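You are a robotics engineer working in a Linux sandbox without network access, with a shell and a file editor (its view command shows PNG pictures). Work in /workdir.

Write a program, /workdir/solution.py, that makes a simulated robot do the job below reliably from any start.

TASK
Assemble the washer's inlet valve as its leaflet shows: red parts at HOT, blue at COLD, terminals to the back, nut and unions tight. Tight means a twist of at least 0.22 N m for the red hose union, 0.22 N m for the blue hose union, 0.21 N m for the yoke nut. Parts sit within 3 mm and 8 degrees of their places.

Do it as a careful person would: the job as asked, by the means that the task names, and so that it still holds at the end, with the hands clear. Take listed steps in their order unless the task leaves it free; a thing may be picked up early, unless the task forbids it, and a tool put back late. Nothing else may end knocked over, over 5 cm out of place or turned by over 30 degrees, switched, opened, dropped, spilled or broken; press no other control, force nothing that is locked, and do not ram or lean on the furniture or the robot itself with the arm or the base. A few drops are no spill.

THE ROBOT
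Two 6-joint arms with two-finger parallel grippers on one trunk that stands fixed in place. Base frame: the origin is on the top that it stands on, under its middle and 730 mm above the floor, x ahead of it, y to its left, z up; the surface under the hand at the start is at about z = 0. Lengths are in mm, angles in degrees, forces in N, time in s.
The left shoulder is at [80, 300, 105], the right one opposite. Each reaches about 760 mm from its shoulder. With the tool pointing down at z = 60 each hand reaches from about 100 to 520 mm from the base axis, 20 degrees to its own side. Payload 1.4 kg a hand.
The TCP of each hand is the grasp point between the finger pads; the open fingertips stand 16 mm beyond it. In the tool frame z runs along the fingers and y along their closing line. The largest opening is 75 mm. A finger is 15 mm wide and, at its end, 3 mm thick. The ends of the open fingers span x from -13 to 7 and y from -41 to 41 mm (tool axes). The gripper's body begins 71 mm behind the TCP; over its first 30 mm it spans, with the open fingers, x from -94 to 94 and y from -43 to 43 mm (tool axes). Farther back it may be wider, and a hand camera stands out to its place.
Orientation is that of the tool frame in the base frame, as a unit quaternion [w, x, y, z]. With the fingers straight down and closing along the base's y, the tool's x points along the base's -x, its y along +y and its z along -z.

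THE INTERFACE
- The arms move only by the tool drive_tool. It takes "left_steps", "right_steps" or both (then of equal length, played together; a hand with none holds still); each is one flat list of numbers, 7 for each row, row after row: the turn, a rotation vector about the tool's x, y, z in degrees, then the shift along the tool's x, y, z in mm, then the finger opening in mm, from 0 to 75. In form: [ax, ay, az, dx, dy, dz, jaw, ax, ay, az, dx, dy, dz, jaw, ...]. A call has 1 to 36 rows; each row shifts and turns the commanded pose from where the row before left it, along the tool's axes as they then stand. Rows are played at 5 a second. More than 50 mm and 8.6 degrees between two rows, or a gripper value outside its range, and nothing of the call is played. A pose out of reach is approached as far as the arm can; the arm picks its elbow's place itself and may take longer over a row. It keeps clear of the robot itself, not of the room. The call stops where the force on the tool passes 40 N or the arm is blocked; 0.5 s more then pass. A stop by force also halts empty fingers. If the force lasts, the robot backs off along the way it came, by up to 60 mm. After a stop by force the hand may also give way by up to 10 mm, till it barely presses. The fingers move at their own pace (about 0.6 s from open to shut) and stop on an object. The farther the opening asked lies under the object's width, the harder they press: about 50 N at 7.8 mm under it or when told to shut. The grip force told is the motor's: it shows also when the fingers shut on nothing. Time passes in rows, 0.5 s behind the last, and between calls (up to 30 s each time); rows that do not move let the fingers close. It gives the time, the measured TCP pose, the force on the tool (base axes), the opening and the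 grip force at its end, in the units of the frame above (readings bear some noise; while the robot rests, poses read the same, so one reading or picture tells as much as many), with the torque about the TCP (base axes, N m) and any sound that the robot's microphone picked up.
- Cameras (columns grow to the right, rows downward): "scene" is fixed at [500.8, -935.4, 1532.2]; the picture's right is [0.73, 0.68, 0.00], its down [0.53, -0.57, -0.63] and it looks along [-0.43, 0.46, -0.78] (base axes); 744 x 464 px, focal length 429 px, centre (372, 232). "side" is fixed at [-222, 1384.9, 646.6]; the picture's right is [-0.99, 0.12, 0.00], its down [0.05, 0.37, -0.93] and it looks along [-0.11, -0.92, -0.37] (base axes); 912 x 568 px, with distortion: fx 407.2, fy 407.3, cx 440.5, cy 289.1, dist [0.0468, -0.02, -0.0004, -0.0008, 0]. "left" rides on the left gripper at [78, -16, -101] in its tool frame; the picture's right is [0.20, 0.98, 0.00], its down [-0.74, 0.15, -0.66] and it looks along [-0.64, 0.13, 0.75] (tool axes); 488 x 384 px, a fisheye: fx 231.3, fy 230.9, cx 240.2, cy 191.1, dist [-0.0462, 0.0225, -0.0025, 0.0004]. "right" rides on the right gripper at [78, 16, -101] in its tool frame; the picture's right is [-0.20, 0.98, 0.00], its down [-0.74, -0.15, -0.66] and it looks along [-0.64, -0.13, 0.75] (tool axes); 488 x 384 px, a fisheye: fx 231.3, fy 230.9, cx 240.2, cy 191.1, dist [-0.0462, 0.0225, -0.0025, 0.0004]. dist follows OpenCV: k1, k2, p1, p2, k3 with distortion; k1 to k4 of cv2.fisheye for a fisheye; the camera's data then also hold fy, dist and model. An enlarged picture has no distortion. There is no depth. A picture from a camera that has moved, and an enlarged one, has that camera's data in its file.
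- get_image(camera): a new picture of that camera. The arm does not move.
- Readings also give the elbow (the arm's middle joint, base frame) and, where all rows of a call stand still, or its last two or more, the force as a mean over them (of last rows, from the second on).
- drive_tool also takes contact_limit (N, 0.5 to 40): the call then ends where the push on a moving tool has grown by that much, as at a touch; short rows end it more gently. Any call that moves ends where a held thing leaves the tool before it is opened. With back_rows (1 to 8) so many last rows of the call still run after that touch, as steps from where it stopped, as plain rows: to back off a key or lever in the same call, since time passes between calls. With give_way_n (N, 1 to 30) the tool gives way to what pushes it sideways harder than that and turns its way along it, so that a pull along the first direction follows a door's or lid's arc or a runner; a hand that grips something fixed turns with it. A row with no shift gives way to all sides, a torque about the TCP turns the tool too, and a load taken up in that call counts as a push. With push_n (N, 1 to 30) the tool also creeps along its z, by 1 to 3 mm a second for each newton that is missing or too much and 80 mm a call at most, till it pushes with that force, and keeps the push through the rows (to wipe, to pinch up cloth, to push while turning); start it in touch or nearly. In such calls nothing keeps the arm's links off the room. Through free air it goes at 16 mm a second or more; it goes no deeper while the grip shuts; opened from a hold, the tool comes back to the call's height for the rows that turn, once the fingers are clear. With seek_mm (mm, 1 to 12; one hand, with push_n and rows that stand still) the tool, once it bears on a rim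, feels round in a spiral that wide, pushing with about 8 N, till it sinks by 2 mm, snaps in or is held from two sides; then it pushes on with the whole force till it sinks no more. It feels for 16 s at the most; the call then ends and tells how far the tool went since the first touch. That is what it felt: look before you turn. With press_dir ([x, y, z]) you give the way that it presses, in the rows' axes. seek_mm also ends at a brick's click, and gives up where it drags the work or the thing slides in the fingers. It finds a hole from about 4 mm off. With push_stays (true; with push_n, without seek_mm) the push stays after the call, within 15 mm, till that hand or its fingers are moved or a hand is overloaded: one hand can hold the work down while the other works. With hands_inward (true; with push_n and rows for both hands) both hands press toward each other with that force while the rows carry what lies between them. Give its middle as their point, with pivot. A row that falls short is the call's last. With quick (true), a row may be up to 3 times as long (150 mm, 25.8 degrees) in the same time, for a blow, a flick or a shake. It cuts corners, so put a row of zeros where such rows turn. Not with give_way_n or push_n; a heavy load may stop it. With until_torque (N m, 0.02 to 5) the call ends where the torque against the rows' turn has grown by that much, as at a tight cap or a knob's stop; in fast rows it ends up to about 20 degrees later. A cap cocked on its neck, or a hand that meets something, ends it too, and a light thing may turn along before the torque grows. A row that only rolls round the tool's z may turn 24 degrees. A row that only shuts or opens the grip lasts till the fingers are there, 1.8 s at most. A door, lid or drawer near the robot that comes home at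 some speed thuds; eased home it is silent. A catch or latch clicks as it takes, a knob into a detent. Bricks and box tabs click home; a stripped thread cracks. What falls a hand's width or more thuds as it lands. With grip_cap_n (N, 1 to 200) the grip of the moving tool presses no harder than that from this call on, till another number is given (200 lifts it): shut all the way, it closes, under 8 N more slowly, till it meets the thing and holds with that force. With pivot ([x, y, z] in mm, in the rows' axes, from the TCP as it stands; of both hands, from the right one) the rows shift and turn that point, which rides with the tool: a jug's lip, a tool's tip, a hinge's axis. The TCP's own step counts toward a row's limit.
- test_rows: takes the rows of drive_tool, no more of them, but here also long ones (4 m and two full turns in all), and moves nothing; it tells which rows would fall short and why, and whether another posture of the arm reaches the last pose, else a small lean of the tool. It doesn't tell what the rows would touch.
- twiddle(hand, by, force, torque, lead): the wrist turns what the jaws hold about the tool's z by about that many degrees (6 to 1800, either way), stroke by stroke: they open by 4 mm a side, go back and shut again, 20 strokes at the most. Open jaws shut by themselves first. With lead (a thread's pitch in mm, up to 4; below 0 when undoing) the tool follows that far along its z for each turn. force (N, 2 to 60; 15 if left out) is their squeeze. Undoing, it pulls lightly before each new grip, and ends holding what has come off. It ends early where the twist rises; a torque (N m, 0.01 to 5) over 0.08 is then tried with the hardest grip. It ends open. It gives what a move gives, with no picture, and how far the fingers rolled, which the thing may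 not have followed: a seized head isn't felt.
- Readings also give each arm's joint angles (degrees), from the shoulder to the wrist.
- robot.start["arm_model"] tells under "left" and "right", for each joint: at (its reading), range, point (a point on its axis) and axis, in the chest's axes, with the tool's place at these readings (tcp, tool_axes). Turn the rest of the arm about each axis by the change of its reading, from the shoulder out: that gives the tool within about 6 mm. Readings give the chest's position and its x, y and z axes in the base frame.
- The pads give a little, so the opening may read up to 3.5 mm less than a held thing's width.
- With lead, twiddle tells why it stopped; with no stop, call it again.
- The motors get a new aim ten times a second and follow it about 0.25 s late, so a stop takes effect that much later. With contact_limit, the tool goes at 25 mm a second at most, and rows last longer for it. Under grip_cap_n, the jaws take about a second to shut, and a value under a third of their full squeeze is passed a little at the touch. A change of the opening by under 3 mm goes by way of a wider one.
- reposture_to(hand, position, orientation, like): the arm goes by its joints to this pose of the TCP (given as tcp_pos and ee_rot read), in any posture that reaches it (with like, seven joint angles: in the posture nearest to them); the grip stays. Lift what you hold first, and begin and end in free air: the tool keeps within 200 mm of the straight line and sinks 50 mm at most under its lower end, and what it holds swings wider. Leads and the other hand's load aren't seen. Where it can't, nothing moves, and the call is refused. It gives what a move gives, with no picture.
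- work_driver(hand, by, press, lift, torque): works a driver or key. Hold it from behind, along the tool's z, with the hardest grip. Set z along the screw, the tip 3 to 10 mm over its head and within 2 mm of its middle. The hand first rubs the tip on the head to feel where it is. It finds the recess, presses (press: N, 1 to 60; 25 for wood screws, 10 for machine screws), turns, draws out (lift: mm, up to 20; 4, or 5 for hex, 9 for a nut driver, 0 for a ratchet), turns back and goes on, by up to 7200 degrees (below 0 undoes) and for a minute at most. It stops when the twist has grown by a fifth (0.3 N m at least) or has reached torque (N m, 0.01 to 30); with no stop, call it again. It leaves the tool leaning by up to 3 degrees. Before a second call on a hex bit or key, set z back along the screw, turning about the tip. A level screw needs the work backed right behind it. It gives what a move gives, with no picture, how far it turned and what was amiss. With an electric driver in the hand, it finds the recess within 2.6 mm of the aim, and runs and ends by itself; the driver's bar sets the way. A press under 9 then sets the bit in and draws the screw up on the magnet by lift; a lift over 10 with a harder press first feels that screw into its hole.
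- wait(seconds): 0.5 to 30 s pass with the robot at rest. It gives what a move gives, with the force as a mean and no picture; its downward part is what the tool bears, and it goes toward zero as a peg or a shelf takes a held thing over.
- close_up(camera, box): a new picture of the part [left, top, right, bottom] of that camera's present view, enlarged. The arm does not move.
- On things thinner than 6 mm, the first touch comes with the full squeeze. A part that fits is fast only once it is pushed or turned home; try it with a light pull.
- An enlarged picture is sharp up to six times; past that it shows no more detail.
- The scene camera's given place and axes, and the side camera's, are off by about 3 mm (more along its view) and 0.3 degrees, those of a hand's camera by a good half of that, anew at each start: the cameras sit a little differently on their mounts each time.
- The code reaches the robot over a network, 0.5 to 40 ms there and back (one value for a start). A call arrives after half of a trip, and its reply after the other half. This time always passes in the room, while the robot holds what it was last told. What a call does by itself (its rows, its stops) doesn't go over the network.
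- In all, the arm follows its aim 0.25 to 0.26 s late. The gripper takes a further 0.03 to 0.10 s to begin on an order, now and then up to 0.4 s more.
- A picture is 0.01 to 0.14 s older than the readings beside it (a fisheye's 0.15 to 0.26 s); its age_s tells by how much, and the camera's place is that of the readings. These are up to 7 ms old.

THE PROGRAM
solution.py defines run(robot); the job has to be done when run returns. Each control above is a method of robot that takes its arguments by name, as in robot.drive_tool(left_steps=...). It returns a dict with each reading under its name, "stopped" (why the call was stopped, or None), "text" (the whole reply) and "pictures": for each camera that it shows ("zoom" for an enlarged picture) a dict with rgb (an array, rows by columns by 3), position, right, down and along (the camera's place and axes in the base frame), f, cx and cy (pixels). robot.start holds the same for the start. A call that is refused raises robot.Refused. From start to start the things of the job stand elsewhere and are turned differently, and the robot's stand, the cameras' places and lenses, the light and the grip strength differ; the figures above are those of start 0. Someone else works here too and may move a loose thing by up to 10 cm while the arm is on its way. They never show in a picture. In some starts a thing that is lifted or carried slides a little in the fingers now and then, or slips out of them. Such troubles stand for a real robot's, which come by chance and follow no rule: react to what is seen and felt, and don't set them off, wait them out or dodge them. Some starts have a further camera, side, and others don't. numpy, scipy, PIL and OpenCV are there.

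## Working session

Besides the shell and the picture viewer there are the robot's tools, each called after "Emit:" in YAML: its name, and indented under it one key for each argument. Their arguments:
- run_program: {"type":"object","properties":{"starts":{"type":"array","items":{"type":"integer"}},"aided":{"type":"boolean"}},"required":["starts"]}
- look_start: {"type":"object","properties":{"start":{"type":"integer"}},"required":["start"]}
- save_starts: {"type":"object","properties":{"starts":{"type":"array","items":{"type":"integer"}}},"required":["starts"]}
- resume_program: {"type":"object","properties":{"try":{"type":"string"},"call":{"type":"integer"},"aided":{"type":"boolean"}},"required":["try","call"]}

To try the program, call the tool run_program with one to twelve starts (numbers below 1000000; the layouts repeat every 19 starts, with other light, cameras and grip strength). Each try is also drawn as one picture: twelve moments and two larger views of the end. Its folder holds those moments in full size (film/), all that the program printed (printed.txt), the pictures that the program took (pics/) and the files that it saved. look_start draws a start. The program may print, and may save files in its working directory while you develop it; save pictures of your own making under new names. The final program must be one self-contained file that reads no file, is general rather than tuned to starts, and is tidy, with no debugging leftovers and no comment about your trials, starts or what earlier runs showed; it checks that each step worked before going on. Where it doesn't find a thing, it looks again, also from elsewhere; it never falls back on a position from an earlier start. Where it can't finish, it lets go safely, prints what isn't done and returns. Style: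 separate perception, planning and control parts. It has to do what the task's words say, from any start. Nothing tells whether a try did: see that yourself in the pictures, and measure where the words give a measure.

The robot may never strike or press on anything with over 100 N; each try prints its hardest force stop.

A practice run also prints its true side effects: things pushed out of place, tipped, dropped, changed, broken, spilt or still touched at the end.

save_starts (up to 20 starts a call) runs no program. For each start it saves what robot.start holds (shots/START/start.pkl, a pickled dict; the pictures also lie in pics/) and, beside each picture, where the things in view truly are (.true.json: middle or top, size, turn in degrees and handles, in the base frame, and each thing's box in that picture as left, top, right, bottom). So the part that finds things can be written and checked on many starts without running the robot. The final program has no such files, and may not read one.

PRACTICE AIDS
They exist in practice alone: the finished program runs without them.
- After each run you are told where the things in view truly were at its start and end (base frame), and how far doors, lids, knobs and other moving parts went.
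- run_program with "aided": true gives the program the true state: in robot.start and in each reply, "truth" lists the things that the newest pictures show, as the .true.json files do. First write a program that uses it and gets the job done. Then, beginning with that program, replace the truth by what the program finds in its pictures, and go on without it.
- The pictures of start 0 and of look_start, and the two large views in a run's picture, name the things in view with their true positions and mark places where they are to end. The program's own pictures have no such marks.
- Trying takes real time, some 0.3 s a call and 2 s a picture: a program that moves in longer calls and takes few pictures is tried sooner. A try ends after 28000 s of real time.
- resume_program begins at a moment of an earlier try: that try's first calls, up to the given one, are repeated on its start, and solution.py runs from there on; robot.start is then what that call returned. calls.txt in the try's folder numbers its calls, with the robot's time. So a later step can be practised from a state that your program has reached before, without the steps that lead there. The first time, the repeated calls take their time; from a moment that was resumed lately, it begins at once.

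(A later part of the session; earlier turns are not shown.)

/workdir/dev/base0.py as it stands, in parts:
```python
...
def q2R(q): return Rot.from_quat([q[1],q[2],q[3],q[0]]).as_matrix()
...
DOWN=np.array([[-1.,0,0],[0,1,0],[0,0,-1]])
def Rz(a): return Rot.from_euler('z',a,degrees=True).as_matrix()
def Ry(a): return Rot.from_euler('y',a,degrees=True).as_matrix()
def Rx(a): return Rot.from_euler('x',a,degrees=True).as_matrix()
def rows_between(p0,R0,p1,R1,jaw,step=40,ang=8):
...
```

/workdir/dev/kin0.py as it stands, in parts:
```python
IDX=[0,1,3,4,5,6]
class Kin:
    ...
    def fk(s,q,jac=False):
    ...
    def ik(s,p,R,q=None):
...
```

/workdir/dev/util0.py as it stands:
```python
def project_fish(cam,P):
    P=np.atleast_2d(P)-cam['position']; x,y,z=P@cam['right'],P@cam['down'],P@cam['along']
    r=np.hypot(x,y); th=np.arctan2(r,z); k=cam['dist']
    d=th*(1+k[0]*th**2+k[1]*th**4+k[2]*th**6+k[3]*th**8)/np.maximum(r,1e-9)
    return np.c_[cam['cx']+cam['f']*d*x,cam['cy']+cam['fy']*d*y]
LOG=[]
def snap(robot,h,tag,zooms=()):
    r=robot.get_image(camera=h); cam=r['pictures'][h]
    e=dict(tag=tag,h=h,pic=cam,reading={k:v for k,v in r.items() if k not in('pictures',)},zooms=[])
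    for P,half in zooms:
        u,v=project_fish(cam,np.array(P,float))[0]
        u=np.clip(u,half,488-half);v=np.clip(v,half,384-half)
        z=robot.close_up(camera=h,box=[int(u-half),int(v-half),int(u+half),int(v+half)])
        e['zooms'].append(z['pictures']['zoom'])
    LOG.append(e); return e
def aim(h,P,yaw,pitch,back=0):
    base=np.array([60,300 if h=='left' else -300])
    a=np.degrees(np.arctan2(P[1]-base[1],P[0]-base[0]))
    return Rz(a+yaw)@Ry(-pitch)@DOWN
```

Emit:
run_program:
  starts: [0]
  aided: true

```text
start 0: the program ran to its end; ended at 54 s after 77 calls; force stops 0; side effects: none; picture: runs/005_start0/film.png
truly, at the start (base frame, mm): diaphragm middle [455.0, 284.0, 20.0], turned -36.0 degrees; plunger middle [325.0, 370.0, 26.0], turned 4.0 degrees; plunger guide middle [389.0, 226.0, 35.0], turned 58.0 degrees; red coil middle [423.0, -367.0, 29.0], turned 56.0 degrees; strainer middle [501.0, 231.0, 28.0], turned -145.0 degrees; hose washer middle [289.0, 210.0, 22.0], turned -90.0 degrees; diaphragm middle [204.0, -210.0, 14.0], turned 95.0 degrees; plunger middle [219.0, -300.0, 26.0], turned -147.0 degrees; plunger guide middle [503.0, -315.0, 35.0], turned -152.0 degrees; blue coil middle [401.0, 397.0, 29.0], turned 174.0 degrees; strainer middle [300.0, -319.0, 28.0], turned -165.0 degrees; hose washer middle [289.0, -170.0, 22.0], turned -90.0 degrees; coil yoke middle [279.0, 95.0, 22.0], turned -90.0 degrees; red hose union middle [409.0, -291.0, 35.0], turned -130.0 degrees; blue hose union middle [195.0, 231.0, 28.0], turned 125.0 degrees; yoke nut middle [275.0, -17.0, 21.0], turned -105.0 degrees
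truly, at the end (base frame, mm): diaphragm middle [455.0, 284.0, 20.0], turned -36.0 degrees; plunger middle [325.0, 370.0, 26.0], turned 4.0 degrees; plunger guide middle [389.0, 226.0, 35.0], turned 58.0 degrees; red coil middle [423.0, -367.0, 29.0], turned 56.0 degrees; strainer middle [501.0, 231.0, 28.0], turned -145.0 degrees; hose washer middle [289.0, 210.0, 22.0], turned -90.0 degrees; diaphragm middle [204.0, -210.0, 14.0], turned 95.0 degrees; plunger middle [219.0, -300.0, 26.0], turned -147.0 degrees; plunger guide middle [503.0, -315.0, 35.0], turned -152.0 degrees; blue coil middle [401.0, 397.0, 29.0], turned 174.0 degrees; strainer middle [300.0, -319.0, 28.0], turned -165.0 degrees; hose washer middle [289.0, -170.0, 22.0], turned -90.0 degrees; coil yoke middle [279.0, 95.0, 22.0], turned -90.0 degrees; red hose union middle [409.0, -291.0, 35.0], turned -130.0 degrees; blue hose union middle [195.0, 231.0, 28.0], turned 125.0 degrees; yoke nut middle [275.0, -17.0, 21.0], turned -105.0 degrees
3 0.5 [[397.9, 296.8, 132.2], [397.2, 297.1, 131.5], [397.2, 297.1, 131.5], [395.5, 296.9, 131.3], [395.5, 296.9, 131.3], [395.4, 296.7, 131.8], [394.2, 297.4, 131.4], [393.8, 297.1, 131.6]]
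3 -0.5 [[393.8, 297.1, 131.6], [394.1, 296.9, 131.5], [394.1, 296.9, 131.5], [396.3, 297.0, 132.8], [396.3, 296.7, 132.7], [397.1, 296.9, 132.4], [397.4, 296.7, 132.5], [397.4, 296.7, 132.5]]
4 0.5 [[398.2, 296.9, 132.1], [398.2, 296.9, 132.1], [398.5, 297.9, 132.4], [398.5, 297.9, 132.4], [398.5, 298.8, 132.3], [398.6, 299.5, 132.5], [398.6, 299.6, 132.6], [398.6, 299.6, 132.6]]
4 -0.5 [[398.6, 299.6, 132.6], [398.6, 299.7, 132.6], [398.6, 299.7, 132.6], [397.9, 298.8, 131.8], [398.0, 298.9, 131.9], [398.0, 298.3, 131.9], [398.0, 298.1, 131.9], [398.0, 298.1, 131.9]]
5 0.5 [[397.9, 296.9, 132.1], [397.7, 297.0, 131.6], [397.1, 297.3, 131.0], [397.1, 297.3, 130.9], [397.3, 297.1, 129.9], [397.3, 297.2, 129.9], [397.2, 297.2, 129.8], [396.8, 297.2, 127.5]]
5 -0.5 [[398.2, 297.3, 128.8], [398.1, 296.9, 128.9], [398.3, 297.2, 129.3], [398.4, 297.2, 129.3], [398.8, 297.3, 130.4], [398.8, 297.3, 130.4], [398.3, 297.3, 130.6], [399.0, 297.3, 131.6]]
[399.0, 297.3, 131.6]
[399.1, 297.3, 131.6]
[399.1, 297.3, 131.6]
[399.1, 297.3, 131.6]
left go [398. 297. 170.] -> [397.  296.2 170.1] rot err [ 0.2  0.5 -0. ] None F [3.9, 0.3, 2.7] t 42.6 []
True [38. 45. 35. 85. 90. -0.]
left go [422.  20. 150.] -> [422.8  19.6 153.5] rot err [ 0.1 -0.2 -0.4] None F [-1.4, 0.6, 1.4] t 44.6 []
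False [38. 53. 15. 88. 90. -0.]
False [36. 62.  3. 88. 97. 38.]
False [ 37.  58.  10.  88. 105.  78.]
False [ 39.  62.   3.  88.  83. -38.]
False [ 39.  56.  14.  88.  75. -78.]
True [38. 26. 74. 46. 90. -0.]
left go [445.72989756   1.6453831  140.        ] -> [444.5   1.3 138.6] rot err [ 0.2  0.5 -0.4] None F [4.2, -3.4, 1.6] t 47.1 []
False [38. 48. 29. 88. 90. -0.]
True [38. 30. 62. 83. 90. -0.]
left go [358.72027316  68.94564507 140.        ] -> [358.7  68.1 140.2] rot err [0.  0.1 0.1] None F [3.7, -2.5, 1.6] t 49.8 []
True [ 41.  32.  46.  81. 103.  31.]
left go [402.18133162  22.68707715 200.        ] -> [401.6  22.1 200.9] rot err [0.4 0.6 0.3] None F [-4.8, 4.7, -3.9] t 52.8 []
```

```bash
cd /workdir; ls runs/005_start0; python3 -c "
import cv2,numpy as np,pickle
L=pickle.load(open('runs/005_start0/log.pkl','rb'))
rows=[]
for e in L:
    a=np.zeros((488,488,3),np.uint8); a[:384]=e['pic']['rgb']
    rows.append(np.hstack([x[::-1,::-1] for x in [a]+[z['rgb'] for z in e['zooms']]]))
    print([(z['f'],z['cx'],z['cy']) for z in e['zooms']])
cv2.imwrite('/tmp/m.png',np.vstack(rows)[:,:,::-1])
print(L[0]['reading'].keys()); print(L[0]['reading']['truth'])
"
```

```text
calls.txt
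film
film.png
log.pkl
pics
printed.txt
solution.py
[(369.7, 226.4, 472.3), (681.6, 31.0, 699.2), (853.3, 401.8, 630.5)]
[(349.8, 169.8, 472.5), (492.1, -56.3, 696.9), (652.2, 355.1, 742.3)]
[(468.7, 281.4, 272.8), (1041.2, 124.6, 389.4), (1034.8, 461.0, 264.7)]
[(366.1, 214.7, 472.4), (657.2, 42.1, 710.6), (658.8, 363.9, 738.1)]
dict_keys(['stopped', 'text', 't', 'left_tcp_pos', 'left_ee_rot', 'left_contact_force', 'left_mean force', 'left_ft_torque', 'left_gripper_width', 'left_finger_force', 'left_joint angles', 'left_elbow', 'right_tcp_pos', 'right_ee_rot', 'right_contact_force', 'right_mean force', 'right_ft_torque', 'right_gripper_width', 'right_finger_force', 'right_joint angles', 'right_elbow', 'chest position', 'chest axes', 'truth'])
[{'name': 'diaphragm', 'centre': [455.0, 284.0, 20.0], 'size': [26.0, 26.0, 16.0], 'yaw': -36.0, 'tilt': 0, 'foot_top_z': [12.0, 28.0]}, {'name': 'plunger', 'centre': [325.0, 370.0, 26.0], 'size': [10.0, 10.0, 28.0], 'yaw': 4.0, 'tilt': 0, 'foot_top_z': [12.0, 40.0]}, {'name': 'plunger guide', 'centre': [389.0, 226.0, 35.0], 'size': [33.0, 31.0, 46.0], 'yaw': 58.0, 'tilt': 0, 'foot_top_z': [12.0, 58.0]}, {'name': 'red coil', 'centre': [423.0, -367.0, 29.0], 'size': [38.0, 53.0, 34.0], 'yaw': 56.0, 'tilt': 0, 'foot_top_z': [12.0, 47.0]}, {'name': 'strainer', 'centre': [501.0, 231.0, 28.0], 'size': [17.0, 17.0, 31.0], 'yaw': -145.0, 'tilt': 0, 'foot_top_z': [12.0, 43.0]}, {'name': 'hose washer', 'centre': [289.0, 210.0, 22.0], 'size': [26.0, 24.0, 4.0], 'yaw': -90.0, 'tilt': 0, 'foot_top_z': [20.0, 24.0]}, {'name': 'diaphragm', 'centre': [204.0, -210.0, 14.0], 'size': [26.0, 26.0, 16.0], 'yaw': 95.0, 'tilt': 44, 'foot_top_z': [-2.0, 30.0]}, {'name': 'plunger', 'centre': [219.0, -300.0, 26.0], 'size': [10.0, 10.0, 28.0], 'yaw': -147.0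, 'tilt': 0, 'foot_top_z': [12.0, 40.0]}, {'name': 'plunger guide', 'centre': [503.0, -315.0, 35.0], 'size': [33.0, 31.0, 46.0], 'yaw': -152.0, 'tilt': 0, 'foot_top_z': [12.0, 58.0]}, {'name': 'blue coil', 'centre': [401.0, 397.0, 29.0], 'size': [38.0, 53.0, 34.0], 'yaw': 174.0, 'tilt': 0, 'foot_top_z': [12.0, 47.0]}, {'name': 'strainer', 'centre': [300.0, -319.0, 28.0], 'size': [17.0, 17.0, 31.0], 'yaw': -165.0, 'tilt': 0, 'foot_top_z': [12.0, 43.0]}, {'name': 'hose washer', 'centre': [289.0, -170.0, 22.0], 'size': [26.0, 24.0, 4.0], 'yaw': -90.0, 'tilt': 0, 'foot_top_z': [20.0, 24.0]}, {'name': 'coil yoke', 'centre': [279.0, 95.0, 22.0], 'size': [124.0, 26.0, 4.0], 'yaw': -90.0, 'tilt': 0, 'foot_top_z': [20.0, 24.0]}, {'name': 'red hose union', 'centre': [409.0, -291.0, 35.0], 'size': [36.0, 36.0, 45.0], 'yaw': -130.0, 'tilt': 0, 'foot_top_z': [12.0, 57.0]}, {'name': 'blue hose union', 'centre': [195.0, 231.0, 28.0], 'size': [36.0, 36.0, 45.0], 'yaw': 125.0, 'tilt': 26, 'foot_top_z': [-3.0, 59.0]}, {'name': 'yoke nut', 'centre': [275.0, -17.0, 21.0], 'size': [28.0, 28.0, 17.0], 'yaw': -105.0, 'tilt': 0, 'foot_top_z': [12.0, 29.0]}]
```

View /tmp/m.png

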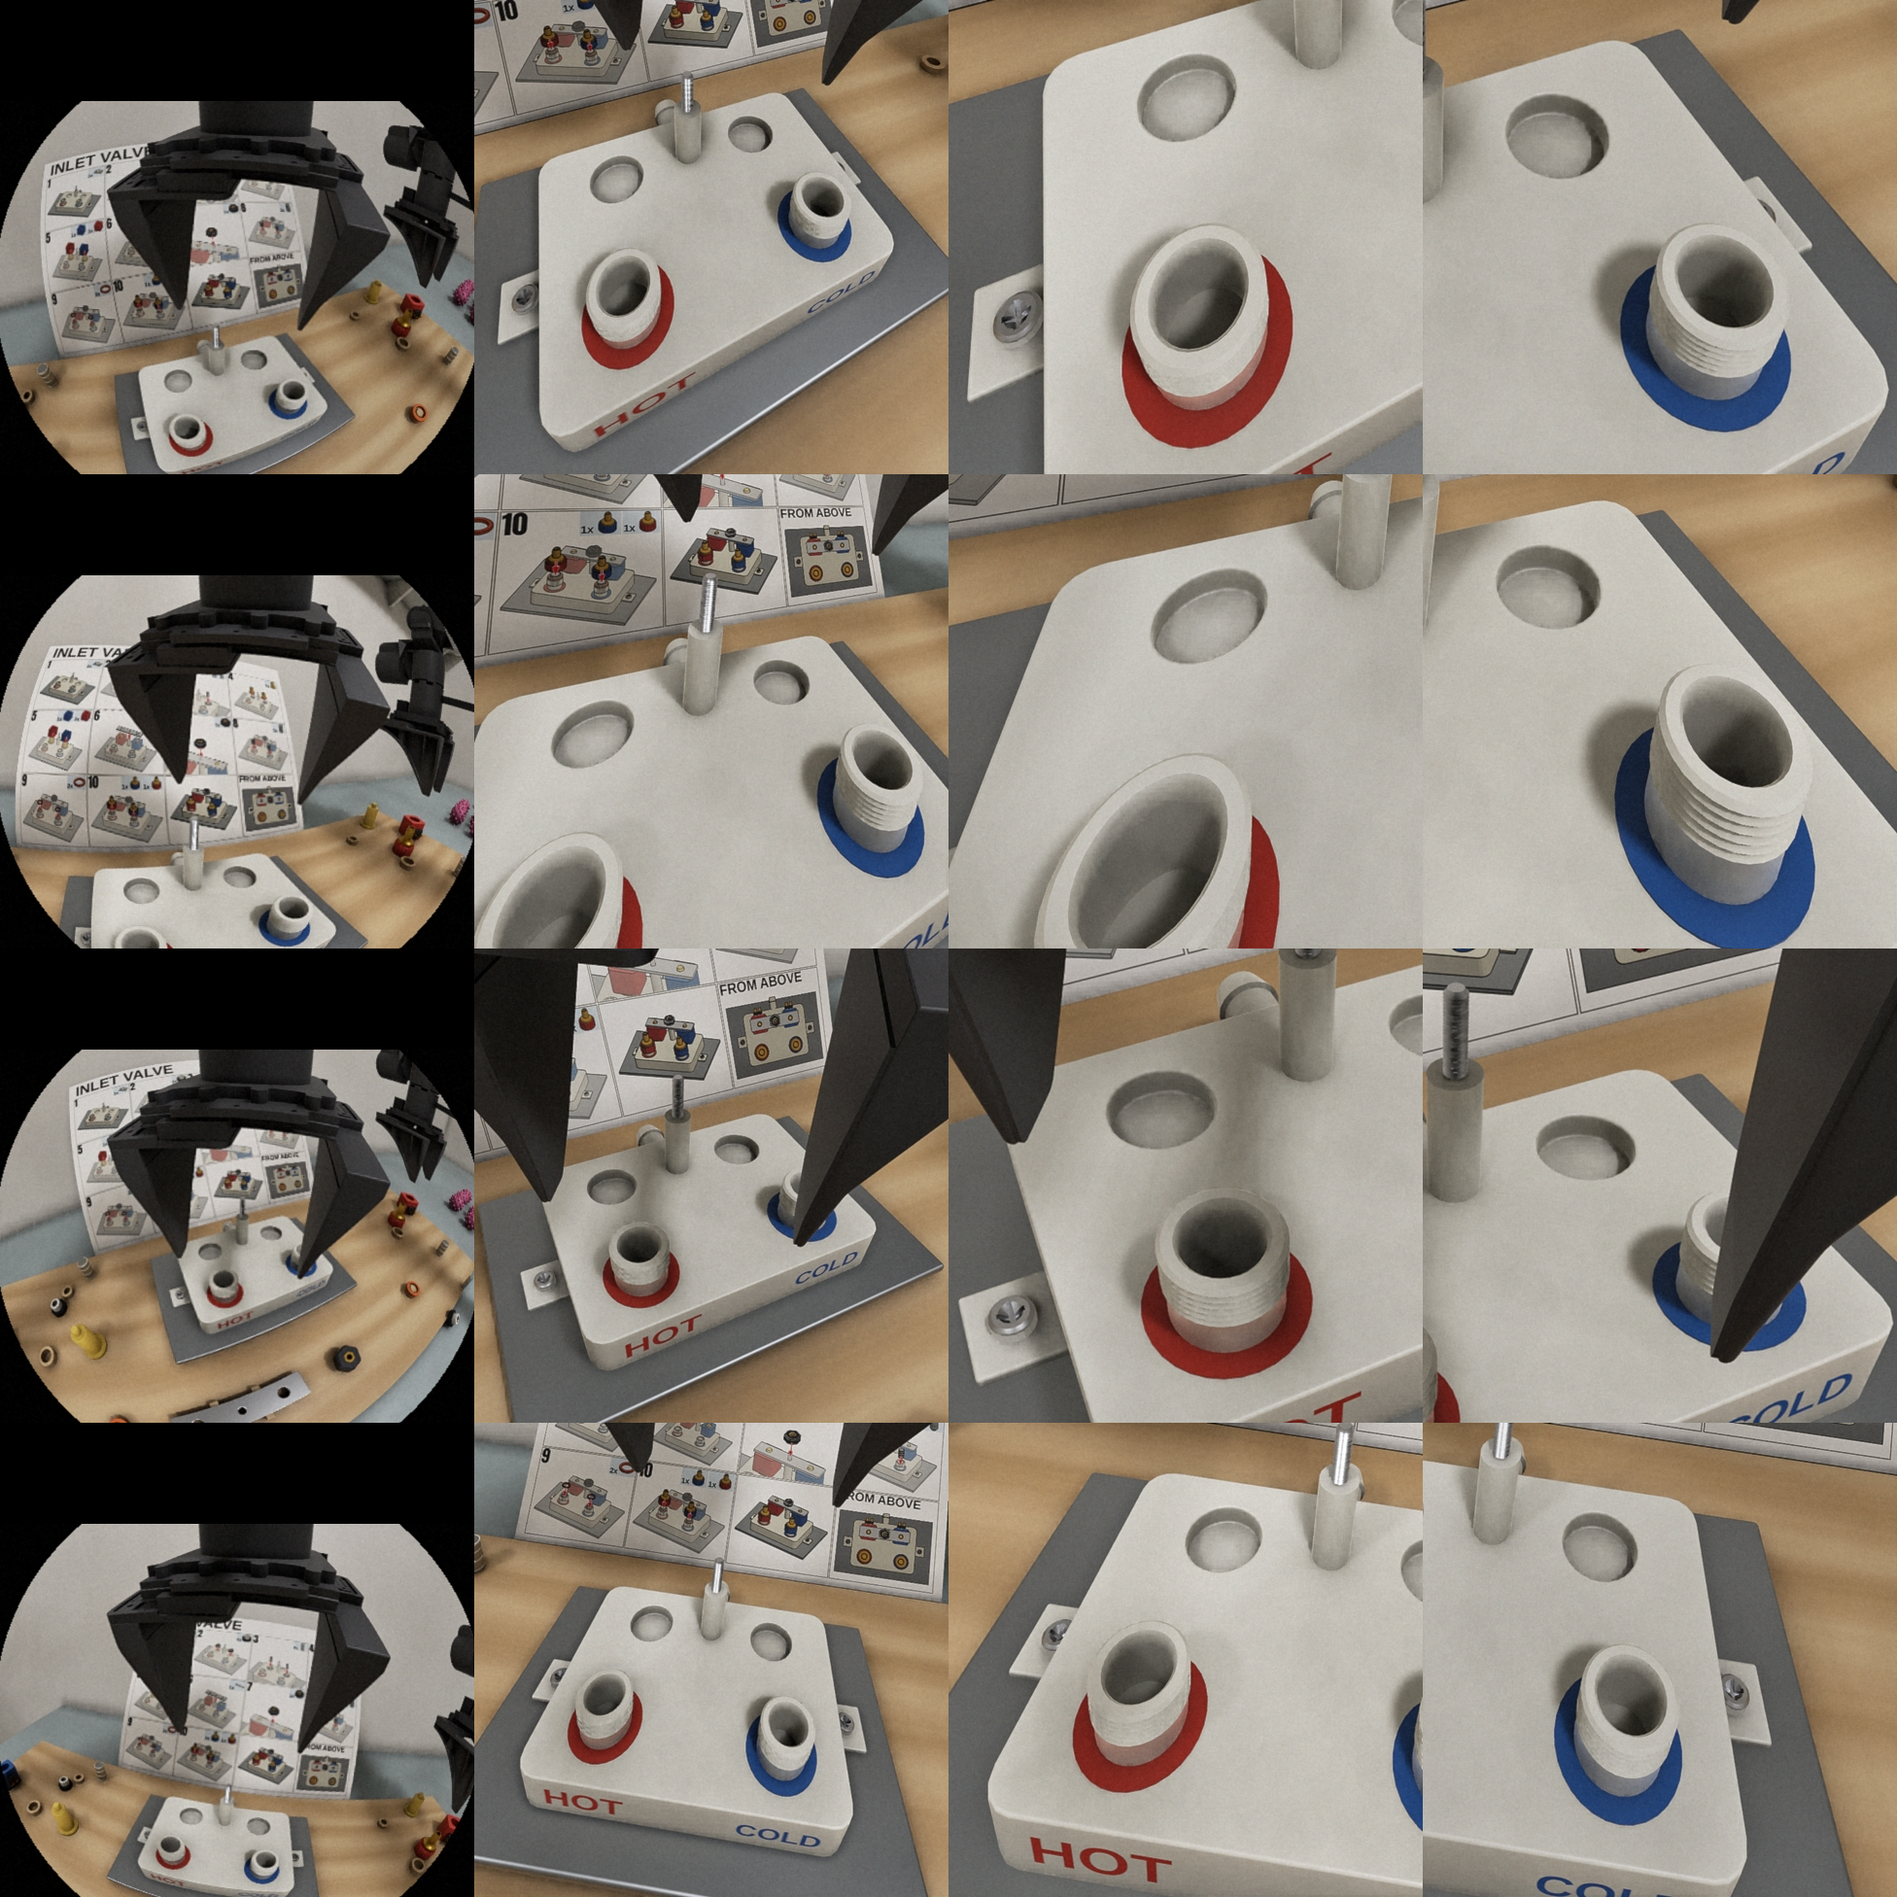

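```bash
cd /workdir && cat >> dev/util0.py <<'EOF'
class Arm2:
    def __init__(s,robot,h):
        s.r=robot;s.h=h;s.last=robot.start;s.K=Kin(robot.start,h);s.jaw=75
    def pose(s): return np.array(s.last[s.h+'_tcp_pos']),q2R(s.last[s.h+'_ee_rot'])
    def q(s): return np.radians(np.array(s.last[s.h+'_joint angles'])[IDX])
    def play(s,poses,**kw):
        p,R=s.pose(); rows=[]
        for p1,R1 in poses:
            rows+=rows_between(p,R,p1,R1,s.jaw,30,6); p,R=p1,R1
        for i in range(0,len(rows),36*7):
            s.last=s.r.drive_tool(**{s.h+'_steps':rows[i:i+36*7]},**kw)
            if s.last['stopped']: print('STOP',s.last['stopped']); break
    def jmove(s,p,R):
        q0=s.q(); q1,ok=s.K.ik(np.array(p,float),R)
        if not ok: return False
        n=int(max(2,np.abs(q1-q0).max()/0.1))
        s.play([s.K.fk(q0+(q1-q0)*t) for t in np.linspace(0,1,n+1)[1:]])
        s.last=s.r.wait(seconds=0.6)
        return True
    def line(s,p,R=None,**kw):
        s.play([(np.array(p,float),s.pose()[1] if R is None else R)],**kw)
EOF
cat dev/base0.py dev/kin0.py dev/util0.py > solution.py; cat >> solution.py <<'EOF'
def run(robot):
    T=robot.start['truth']
    A={h:Arm2(robot,h) for h in('left','right')}
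    for h in A:
        a=A[h]
        for t in T:
            P=np.array(t['centre'])
            if (P[1]>0)!=(h=='left') or t['name']=='valve body': continue
            for d,z,yaw,pitch in ((-50,115,0,0),(0,115,30,22),(50,115,-30,0)):
                R=aim(h,P,yaw,pitch); f=-R[:,0].copy(); f[2]=0; f/=np.linalg.norm(f)
                p=P+f*d; p[2]=z
                if not a.jmove(p,R): continue
                e=snap(robot,h,t['name'],[(P,41 if t['name']!='coil yoke' else 90)]); e['truth']=t
        a.jmove([300,300 if h=='left' else -300,140],DOWN)
    pickle.dump(LOG,open('log.pkl','wb'))
EOF
```

```text
(no output)
```

Emit:
run_program:
  starts: [7]
  aided: true

```text
start 7: the program ran to its end; ended at 183 s after 164 calls; force stops 0; side effects: none; picture: runs/006_start7/film.png
truly, at the start (base frame, mm): diaphragm middle [492.0, 388.0, 20.0], turned 32.0 degrees; plunger middle [335.0, 374.0, 26.0], turned 54.0 degrees; plunger guide middle [169.0, 201.0, 13.0], turned -103.0 degrees; red coil middle [511.0, -341.0, 29.0], turned -62.0 degrees; strainer middle [561.0, 256.0, 16.0], turned 17.0 degrees; hose washer middle [289.0, 210.0, 22.0], turned -90.0 degrees; diaphragm middle [386.0, -134.0, 20.0], turned 7.0 degrees; plunger middle [257.0, -195.0, 26.0], turned -179.0 degrees; plunger guide middle [435.0, -370.0, 35.0], turned 57.0 degrees; blue coil middle [297.0, -62.0, 29.0], turned -9.0 degrees; strainer middle [241.0, -129.0, 28.0], turned -145.0 degrees; hose washer middle [289.0, -170.0, 22.0], turned -90.0 degrees; coil yoke middle [279.0, 95.0, 22.0], turned -90.0 degrees; red hose union middle [339.0, -273.0, 35.0], turned -12.0 degrees; blue hose union middle [134.0, 347.0, 15.0], turned -48.0 degrees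; yoke nut middle [193.0, -73.0, 9.0], turned -111.0 degrees
truly, at the end (base frame, mm): diaphragm middle [492.0, 388.0, 20.0], turned 32.0 degrees; plunger middle [335.0, 374.0, 26.0], turned 54.0 degrees; plunger guide middle [169.0, 201.0, 13.0], turned -103.0 degrees; red coil middle [511.0, -341.0, 29.0], turned -62.0 degrees; strainer middle [561.0, 256.0, 16.0], turned 17.0 degrees; hose washer middle [289.0, 210.0, 22.0], turned -90.0 degrees; diaphragm middle [386.0, -134.0, 20.0], turned 7.0 degrees; plunger middle [257.0, -195.0, 26.0], turned -179.0 degrees; plunger guide middle [435.0, -370.0, 35.0], turned 57.0 degrees; blue coil middle [297.0, -62.0, 29.0], turned -9.0 degrees; strainer middle [241.0, -129.0, 28.0], turned -145.0 degrees; hose washer middle [289.0, -170.0, 22.0], turned -90.0 degrees; coil yoke middle [279.0, 95.0, 22.0], turned -90.0 degrees; red hose union middle [339.0, -273.0, 35.0], turned -12.0 degrees; blue hose union middle [134.0, 347.0, 15.0], turned -48.0 degrees; yoke nut middle [193.0, -73.0, 9.0], turned -111.0 degrees
```

```bash
cd /workdir; cat > dev/mont.py <<'EOF'
import cv2,numpy as np
def mont(ims,cols,fn='/tmp/m.png',size=None,flip=True,labels=None):
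    out=[]
    for i,x in enumerate(ims):
        if flip: x=x[::-1,::-1]
        x=np.ascontiguousarray(x)
        if size: x=cv2.resize(x,None,fx=size/x.shape[1],fy=size/x.shape[1],interpolation=cv2.INTER_AREA if size<x.shape[1] else cv2.INTER_CUBIC)
        if labels: cv2.putText(x,str(labels[i]),(3,16),0,0.5,(0,0,0),3); cv2.putText(x,str(labels[i]),(3,16),0,0.5,(255,255,0),1)
        out.append(x)
    H=max(x.shape[0] for x in out);W=max(x.shape[1] for x in out)
    rows=(len(out)+cols-1)//cols
    M=np.zeros((rows*H,cols*W,3),np.uint8)
    for i,x in enumerate(out): M[i//cols*H:i//cols*H+x.shape[0],i%cols*W:i%cols*W+x.shape[1]]=x
    cv2.imwrite(fn,M[:,:,::-1])
EOF
cd dev; python3 -c "
from mont import *
import pickle
L=pickle.load(open('../runs/006_start7/log.pkl','rb'))
print(len(L))
mont([e['zooms'][0]['rgb'] for e in L],7,size=270,labels=[f'{i} '+e['tag'] for i,e in enumerate(L)])
"
```

```text
40
```

View /tmp/m.png

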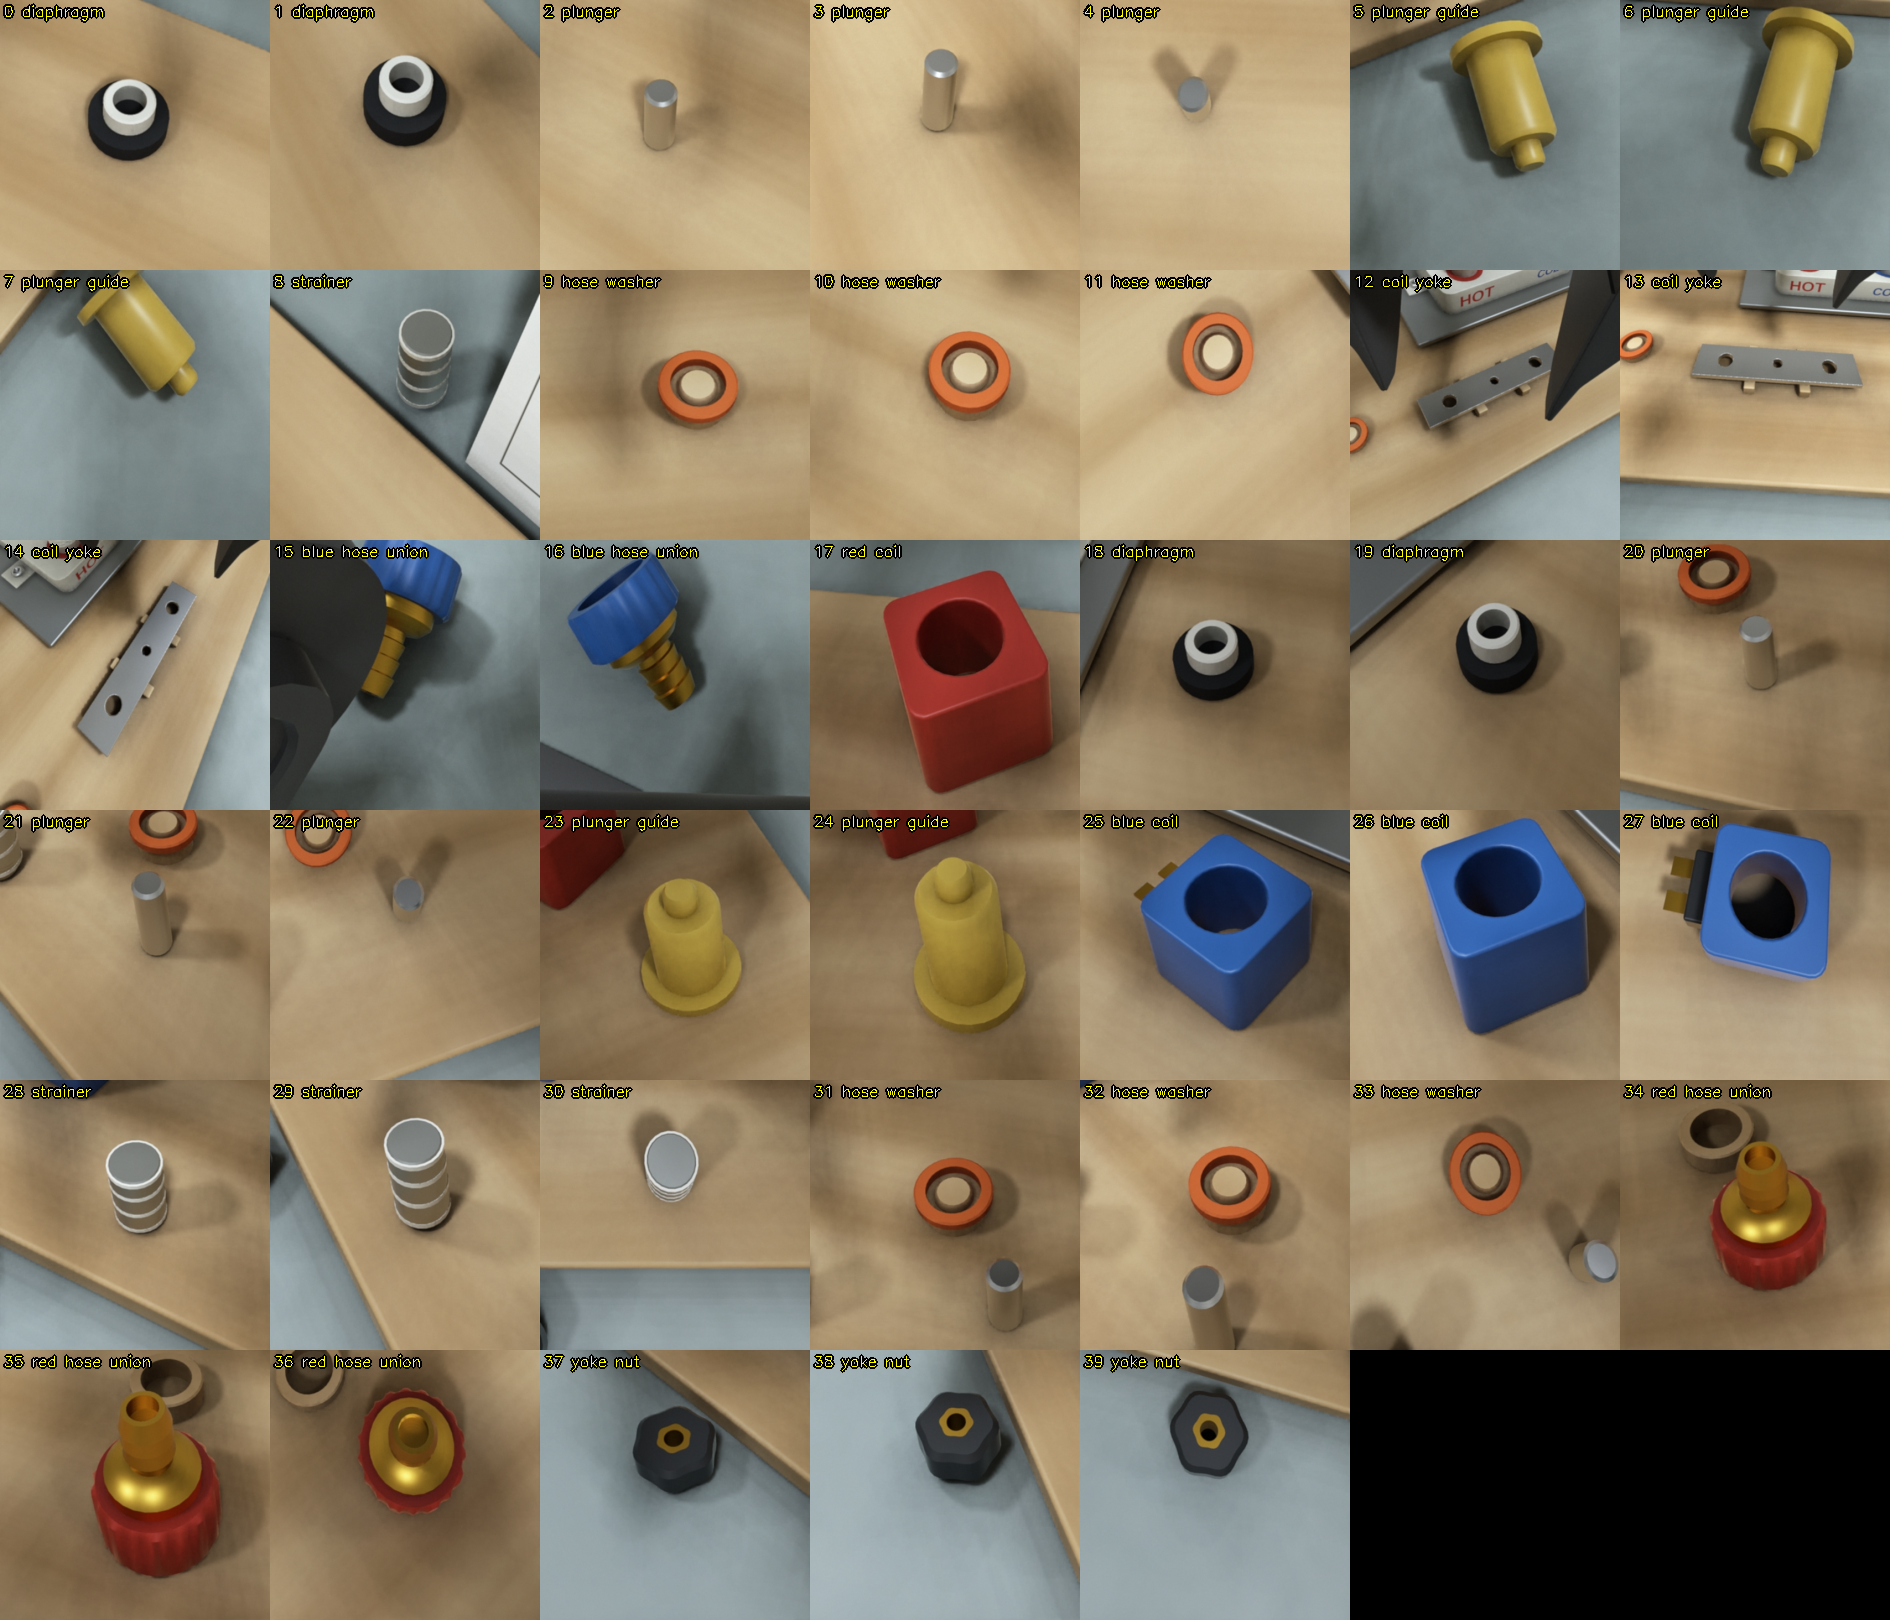

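```bash
cd /workdir && grep -o '"name": "valve body"[^}]*' shots/*/pics/*.true.json | head -3; python3 -c "import torch" ; which gcc g++ clang; pip list 2>/dev/null | head -30
cat dev/base0.py dev/kin0.py dev/util0.py > solution.py; cat >> solution.py <<'EOF'
import time
def run(robot):
    A={h:Arm2(robot,h) for h in('left','right')}
    L,Rr=A['left'],A['right']
    t0=time.time()
    # own fingers against the wall / table
    L.jmove([350,330,200],Ry(-25)@DOWN)
    for j in (75,50,30,10,0):
        L.jaw=j; L.last=robot.drive_tool(left_steps=[0,0,0,0,0,0,j]*5)
        e=snap(robot,'left','jaw%d'%j)
        z=robot.close_up(camera='left',box=[150,120,330,300]); e['zooms'].append(z['pictures']['zoom'])
    L.jaw=75
    print('t',time.time()-t0)
    # the right gripper seen by the left camera
    for yawR in (0,50,100,-45):
        Rr.jaw=40
        print(Rr.jmove([330,-150,140],Rz(yawR)@DOWN))
        print(L.jmove([300,20,200],Rz(-80)@Ry(-50)@DOWN))
        e=snap(robot,'left','other%d'%yawR,[([330,-150,190],80),([330,-150,150],41)])
    print('t',time.time()-t0)
    Rr.jaw=75
    Rr.jmove([250,-350,140],DOWN)
    L.jmove([300,200,160],Ry(-15)@DOWN)
    V=np.array([422,20,50.])
    rng=np.random.default_rng(0)
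    for h in A:
        a=A[h]; n=0
        while n<24:
            yaw=rng.uniform(-100,100); pitch=rng.uniform(-5,30); roll=rng.uniform(-20,20)
            R=aim(h,V,yaw,pitch)@Rx(roll)
            axis=R@np.array([-.64,.13 if h=='left' else -.13,.75])
            C=V-axis*rng.uniform(170,270)+rng.normal(size=3)*35+[0,0,50]
            p=C-R@np.array([78,-16 if h=='left' else 16,-101])
            if p[2]<145 or p[0]>470 or C[2]<170: continue
            q,ok=a.K.ik(p,R)
            if not ok or np.abs(q-a.q()).max()>1.3: continue
            d=(V-C)/np.linalg.norm(V-C)
            if d@axis<np.cos(np.radians(28)): continue
            qs=[a.K.fk(a.q()+(q-a.q())*t)[0][2] for t in np.linspace(0,1,9)]
            if min(qs)<138: continue
            a.jmove(p,R); n+=1
            e=snap(robot,h,'valve',[(V,100)] if n%2 else [])
        a.jmove([250,350 if h=='left' else -350,145],DOWN)
        print('t',time.time()-t0)
    pickle.dump(LOG,open('log.pkl','wb'))
EOF
```

```text
shots/1/pics/000_left.true.json:"name": "valve body", "centre": [422.0, 120.0, 60.0], "size": [230.0, 156.0, 97.0], "yaw": -90.0, "tilt": 0, "foot_top_z": [12.0, 109.0], "box": [-9, -8, 194, 180]
shots/1/pics/000_right.true.json:"name": "valve body", "centre": [422.0, 120.0, 60.0], "size": [230.0, 156.0, 97.0], "yaw": -90.0, "tilt": 0, "foot_top_z": [12.0, 109.0], "box": [417, 42, 495, 173]
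shots/1/pics/000_scene.true.json:"name": "valve body", "centre": [422.0, 120.0, 60.0], "size": [230.0, 156.0, 97.0], "yaw": -90.0, "tilt": 0, "foot_top_z": [12.0, 109.0], "box": [177, 236, 232, 268]Traceback (most recent call last):
  File "<string>", line 1, in <module>
    import torch
ModuleNotFoundError: No module named 'torch'
which: no gcc in (/usr/local/sbin:/usr/local/bin:/usr/sbin:/usr/bin:/sbin:/bin)
which: no g++ in (/usr/local/sbin:/usr/local/bin:/usr/sbin:/usr/bin:/sbin:/bin)
which: no clang in (/usr/local/sbin:/usr/local/bin:/usr/sbin:/usr/bin:/sbin:/bin)
```

Emit:
run_program:
  starts: [8]

```text
start 8: the program ran to its end; ended at 234 s after 222 calls; force stops 0; side effects: none; picture: runs/007_start8/film.png
truly, at the start (base frame, mm): diaphragm middle [231.0, 232.0, 20.0], turned 20.0 degrees; plunger middle [424.0, 328.0, 26.0], turned 61.0 degrees; plunger guide middle [426.0, 393.0, 35.0], turned -24.0 degrees; red coil middle [400.0, -315.0, 29.0], turned -104.0 degrees; strainer middle [234.0, 325.0, 28.0], turned -31.0 degrees; hose washer middle [289.0, 210.0, 22.0], turned -90.0 degrees; diaphragm middle [409.0, -128.0, 20.0], turned 103.0 degrees; plunger middle [315.0, -115.0, 26.0], turned -43.0 degrees; plunger guide middle [533.0, -235.0, 35.0], turned -97.0 degrees; blue coil middle [181.0, 60.0, 20.0], turned 126.0 degrees; strainer middle [224.0, -280.0, 28.0], turned 134.0 degrees; hose washer middle [289.0, -170.0, 22.0], turned -90.0 degrees; coil yoke middle [279.0, 95.0, 22.0], turned -90.0 degrees; red hose union middle [296.0, -333.0, 35.0], turned 86.0 degrees; blue hose union middle [390.0, 269.0, 35.0], turned -15.0 degrees; valve body middle [422.0, 20.0, 60.0], turned -90.0 degrees
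truly, at the end (base frame, mm): diaphragm middle [231.0, 232.0, 20.0], turned 20.0 degrees; plunger middle [424.0, 328.0, 26.0], turned 61.0 degrees; plunger guide middle [426.0, 393.0, 35.0], turned -24.0 degrees; red coil middle [400.0, -315.0, 29.0], turned -104.0 degrees; strainer middle [234.0, 325.0, 28.0], turned -31.0 degrees; hose washer middle [289.0, 210.0, 22.0], turned -90.0 degrees; diaphragm middle [409.0, -128.0, 20.0], turned 103.0 degrees; plunger middle [315.0, -115.0, 26.0], turned -43.0 degrees; plunger guide middle [533.0, -235.0, 35.0], turned -97.0 degrees; blue coil middle [181.0, 60.0, 20.0], turned 126.0 degrees; strainer middle [224.0, -280.0, 28.0], turned 134.0 degrees; hose washer middle [289.0, -170.0, 22.0], turned -90.0 degrees; coil yoke middle [279.0, 95.0, 22.0], turned -90.0 degrees; red hose union middle [296.0, -333.0, 35.0], turned 86.0 degrees; blue hose union middle [390.0, 269.0, 35.0], turned -15.0 degrees; yoke nut middle [201.0, -167.0, 14.0], turned -86.0 degrees
t 11.061025142669678
True
True
True
True
True
True
True
True
t 33.999382734298706
t 105.44773840904236
t 163.79532289505005
```

```bash
cd /workdir/dev; python3 -c "
from mont import *
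import pickle
L=pickle.load(open('../runs/007_start8/log.pkl','rb'))
ims=[L[0]['pic']['rgb']]+[L[i]['zooms'][0]['rgb'] for i in (0,2,4)]
ims+=[e['zooms'][0]['rgb'] for e in L[5:9]]+[e['zooms'][1]['rgb'] for e in L[5:9]]
mont(ims,4)
"
```

```text
(no output)
```

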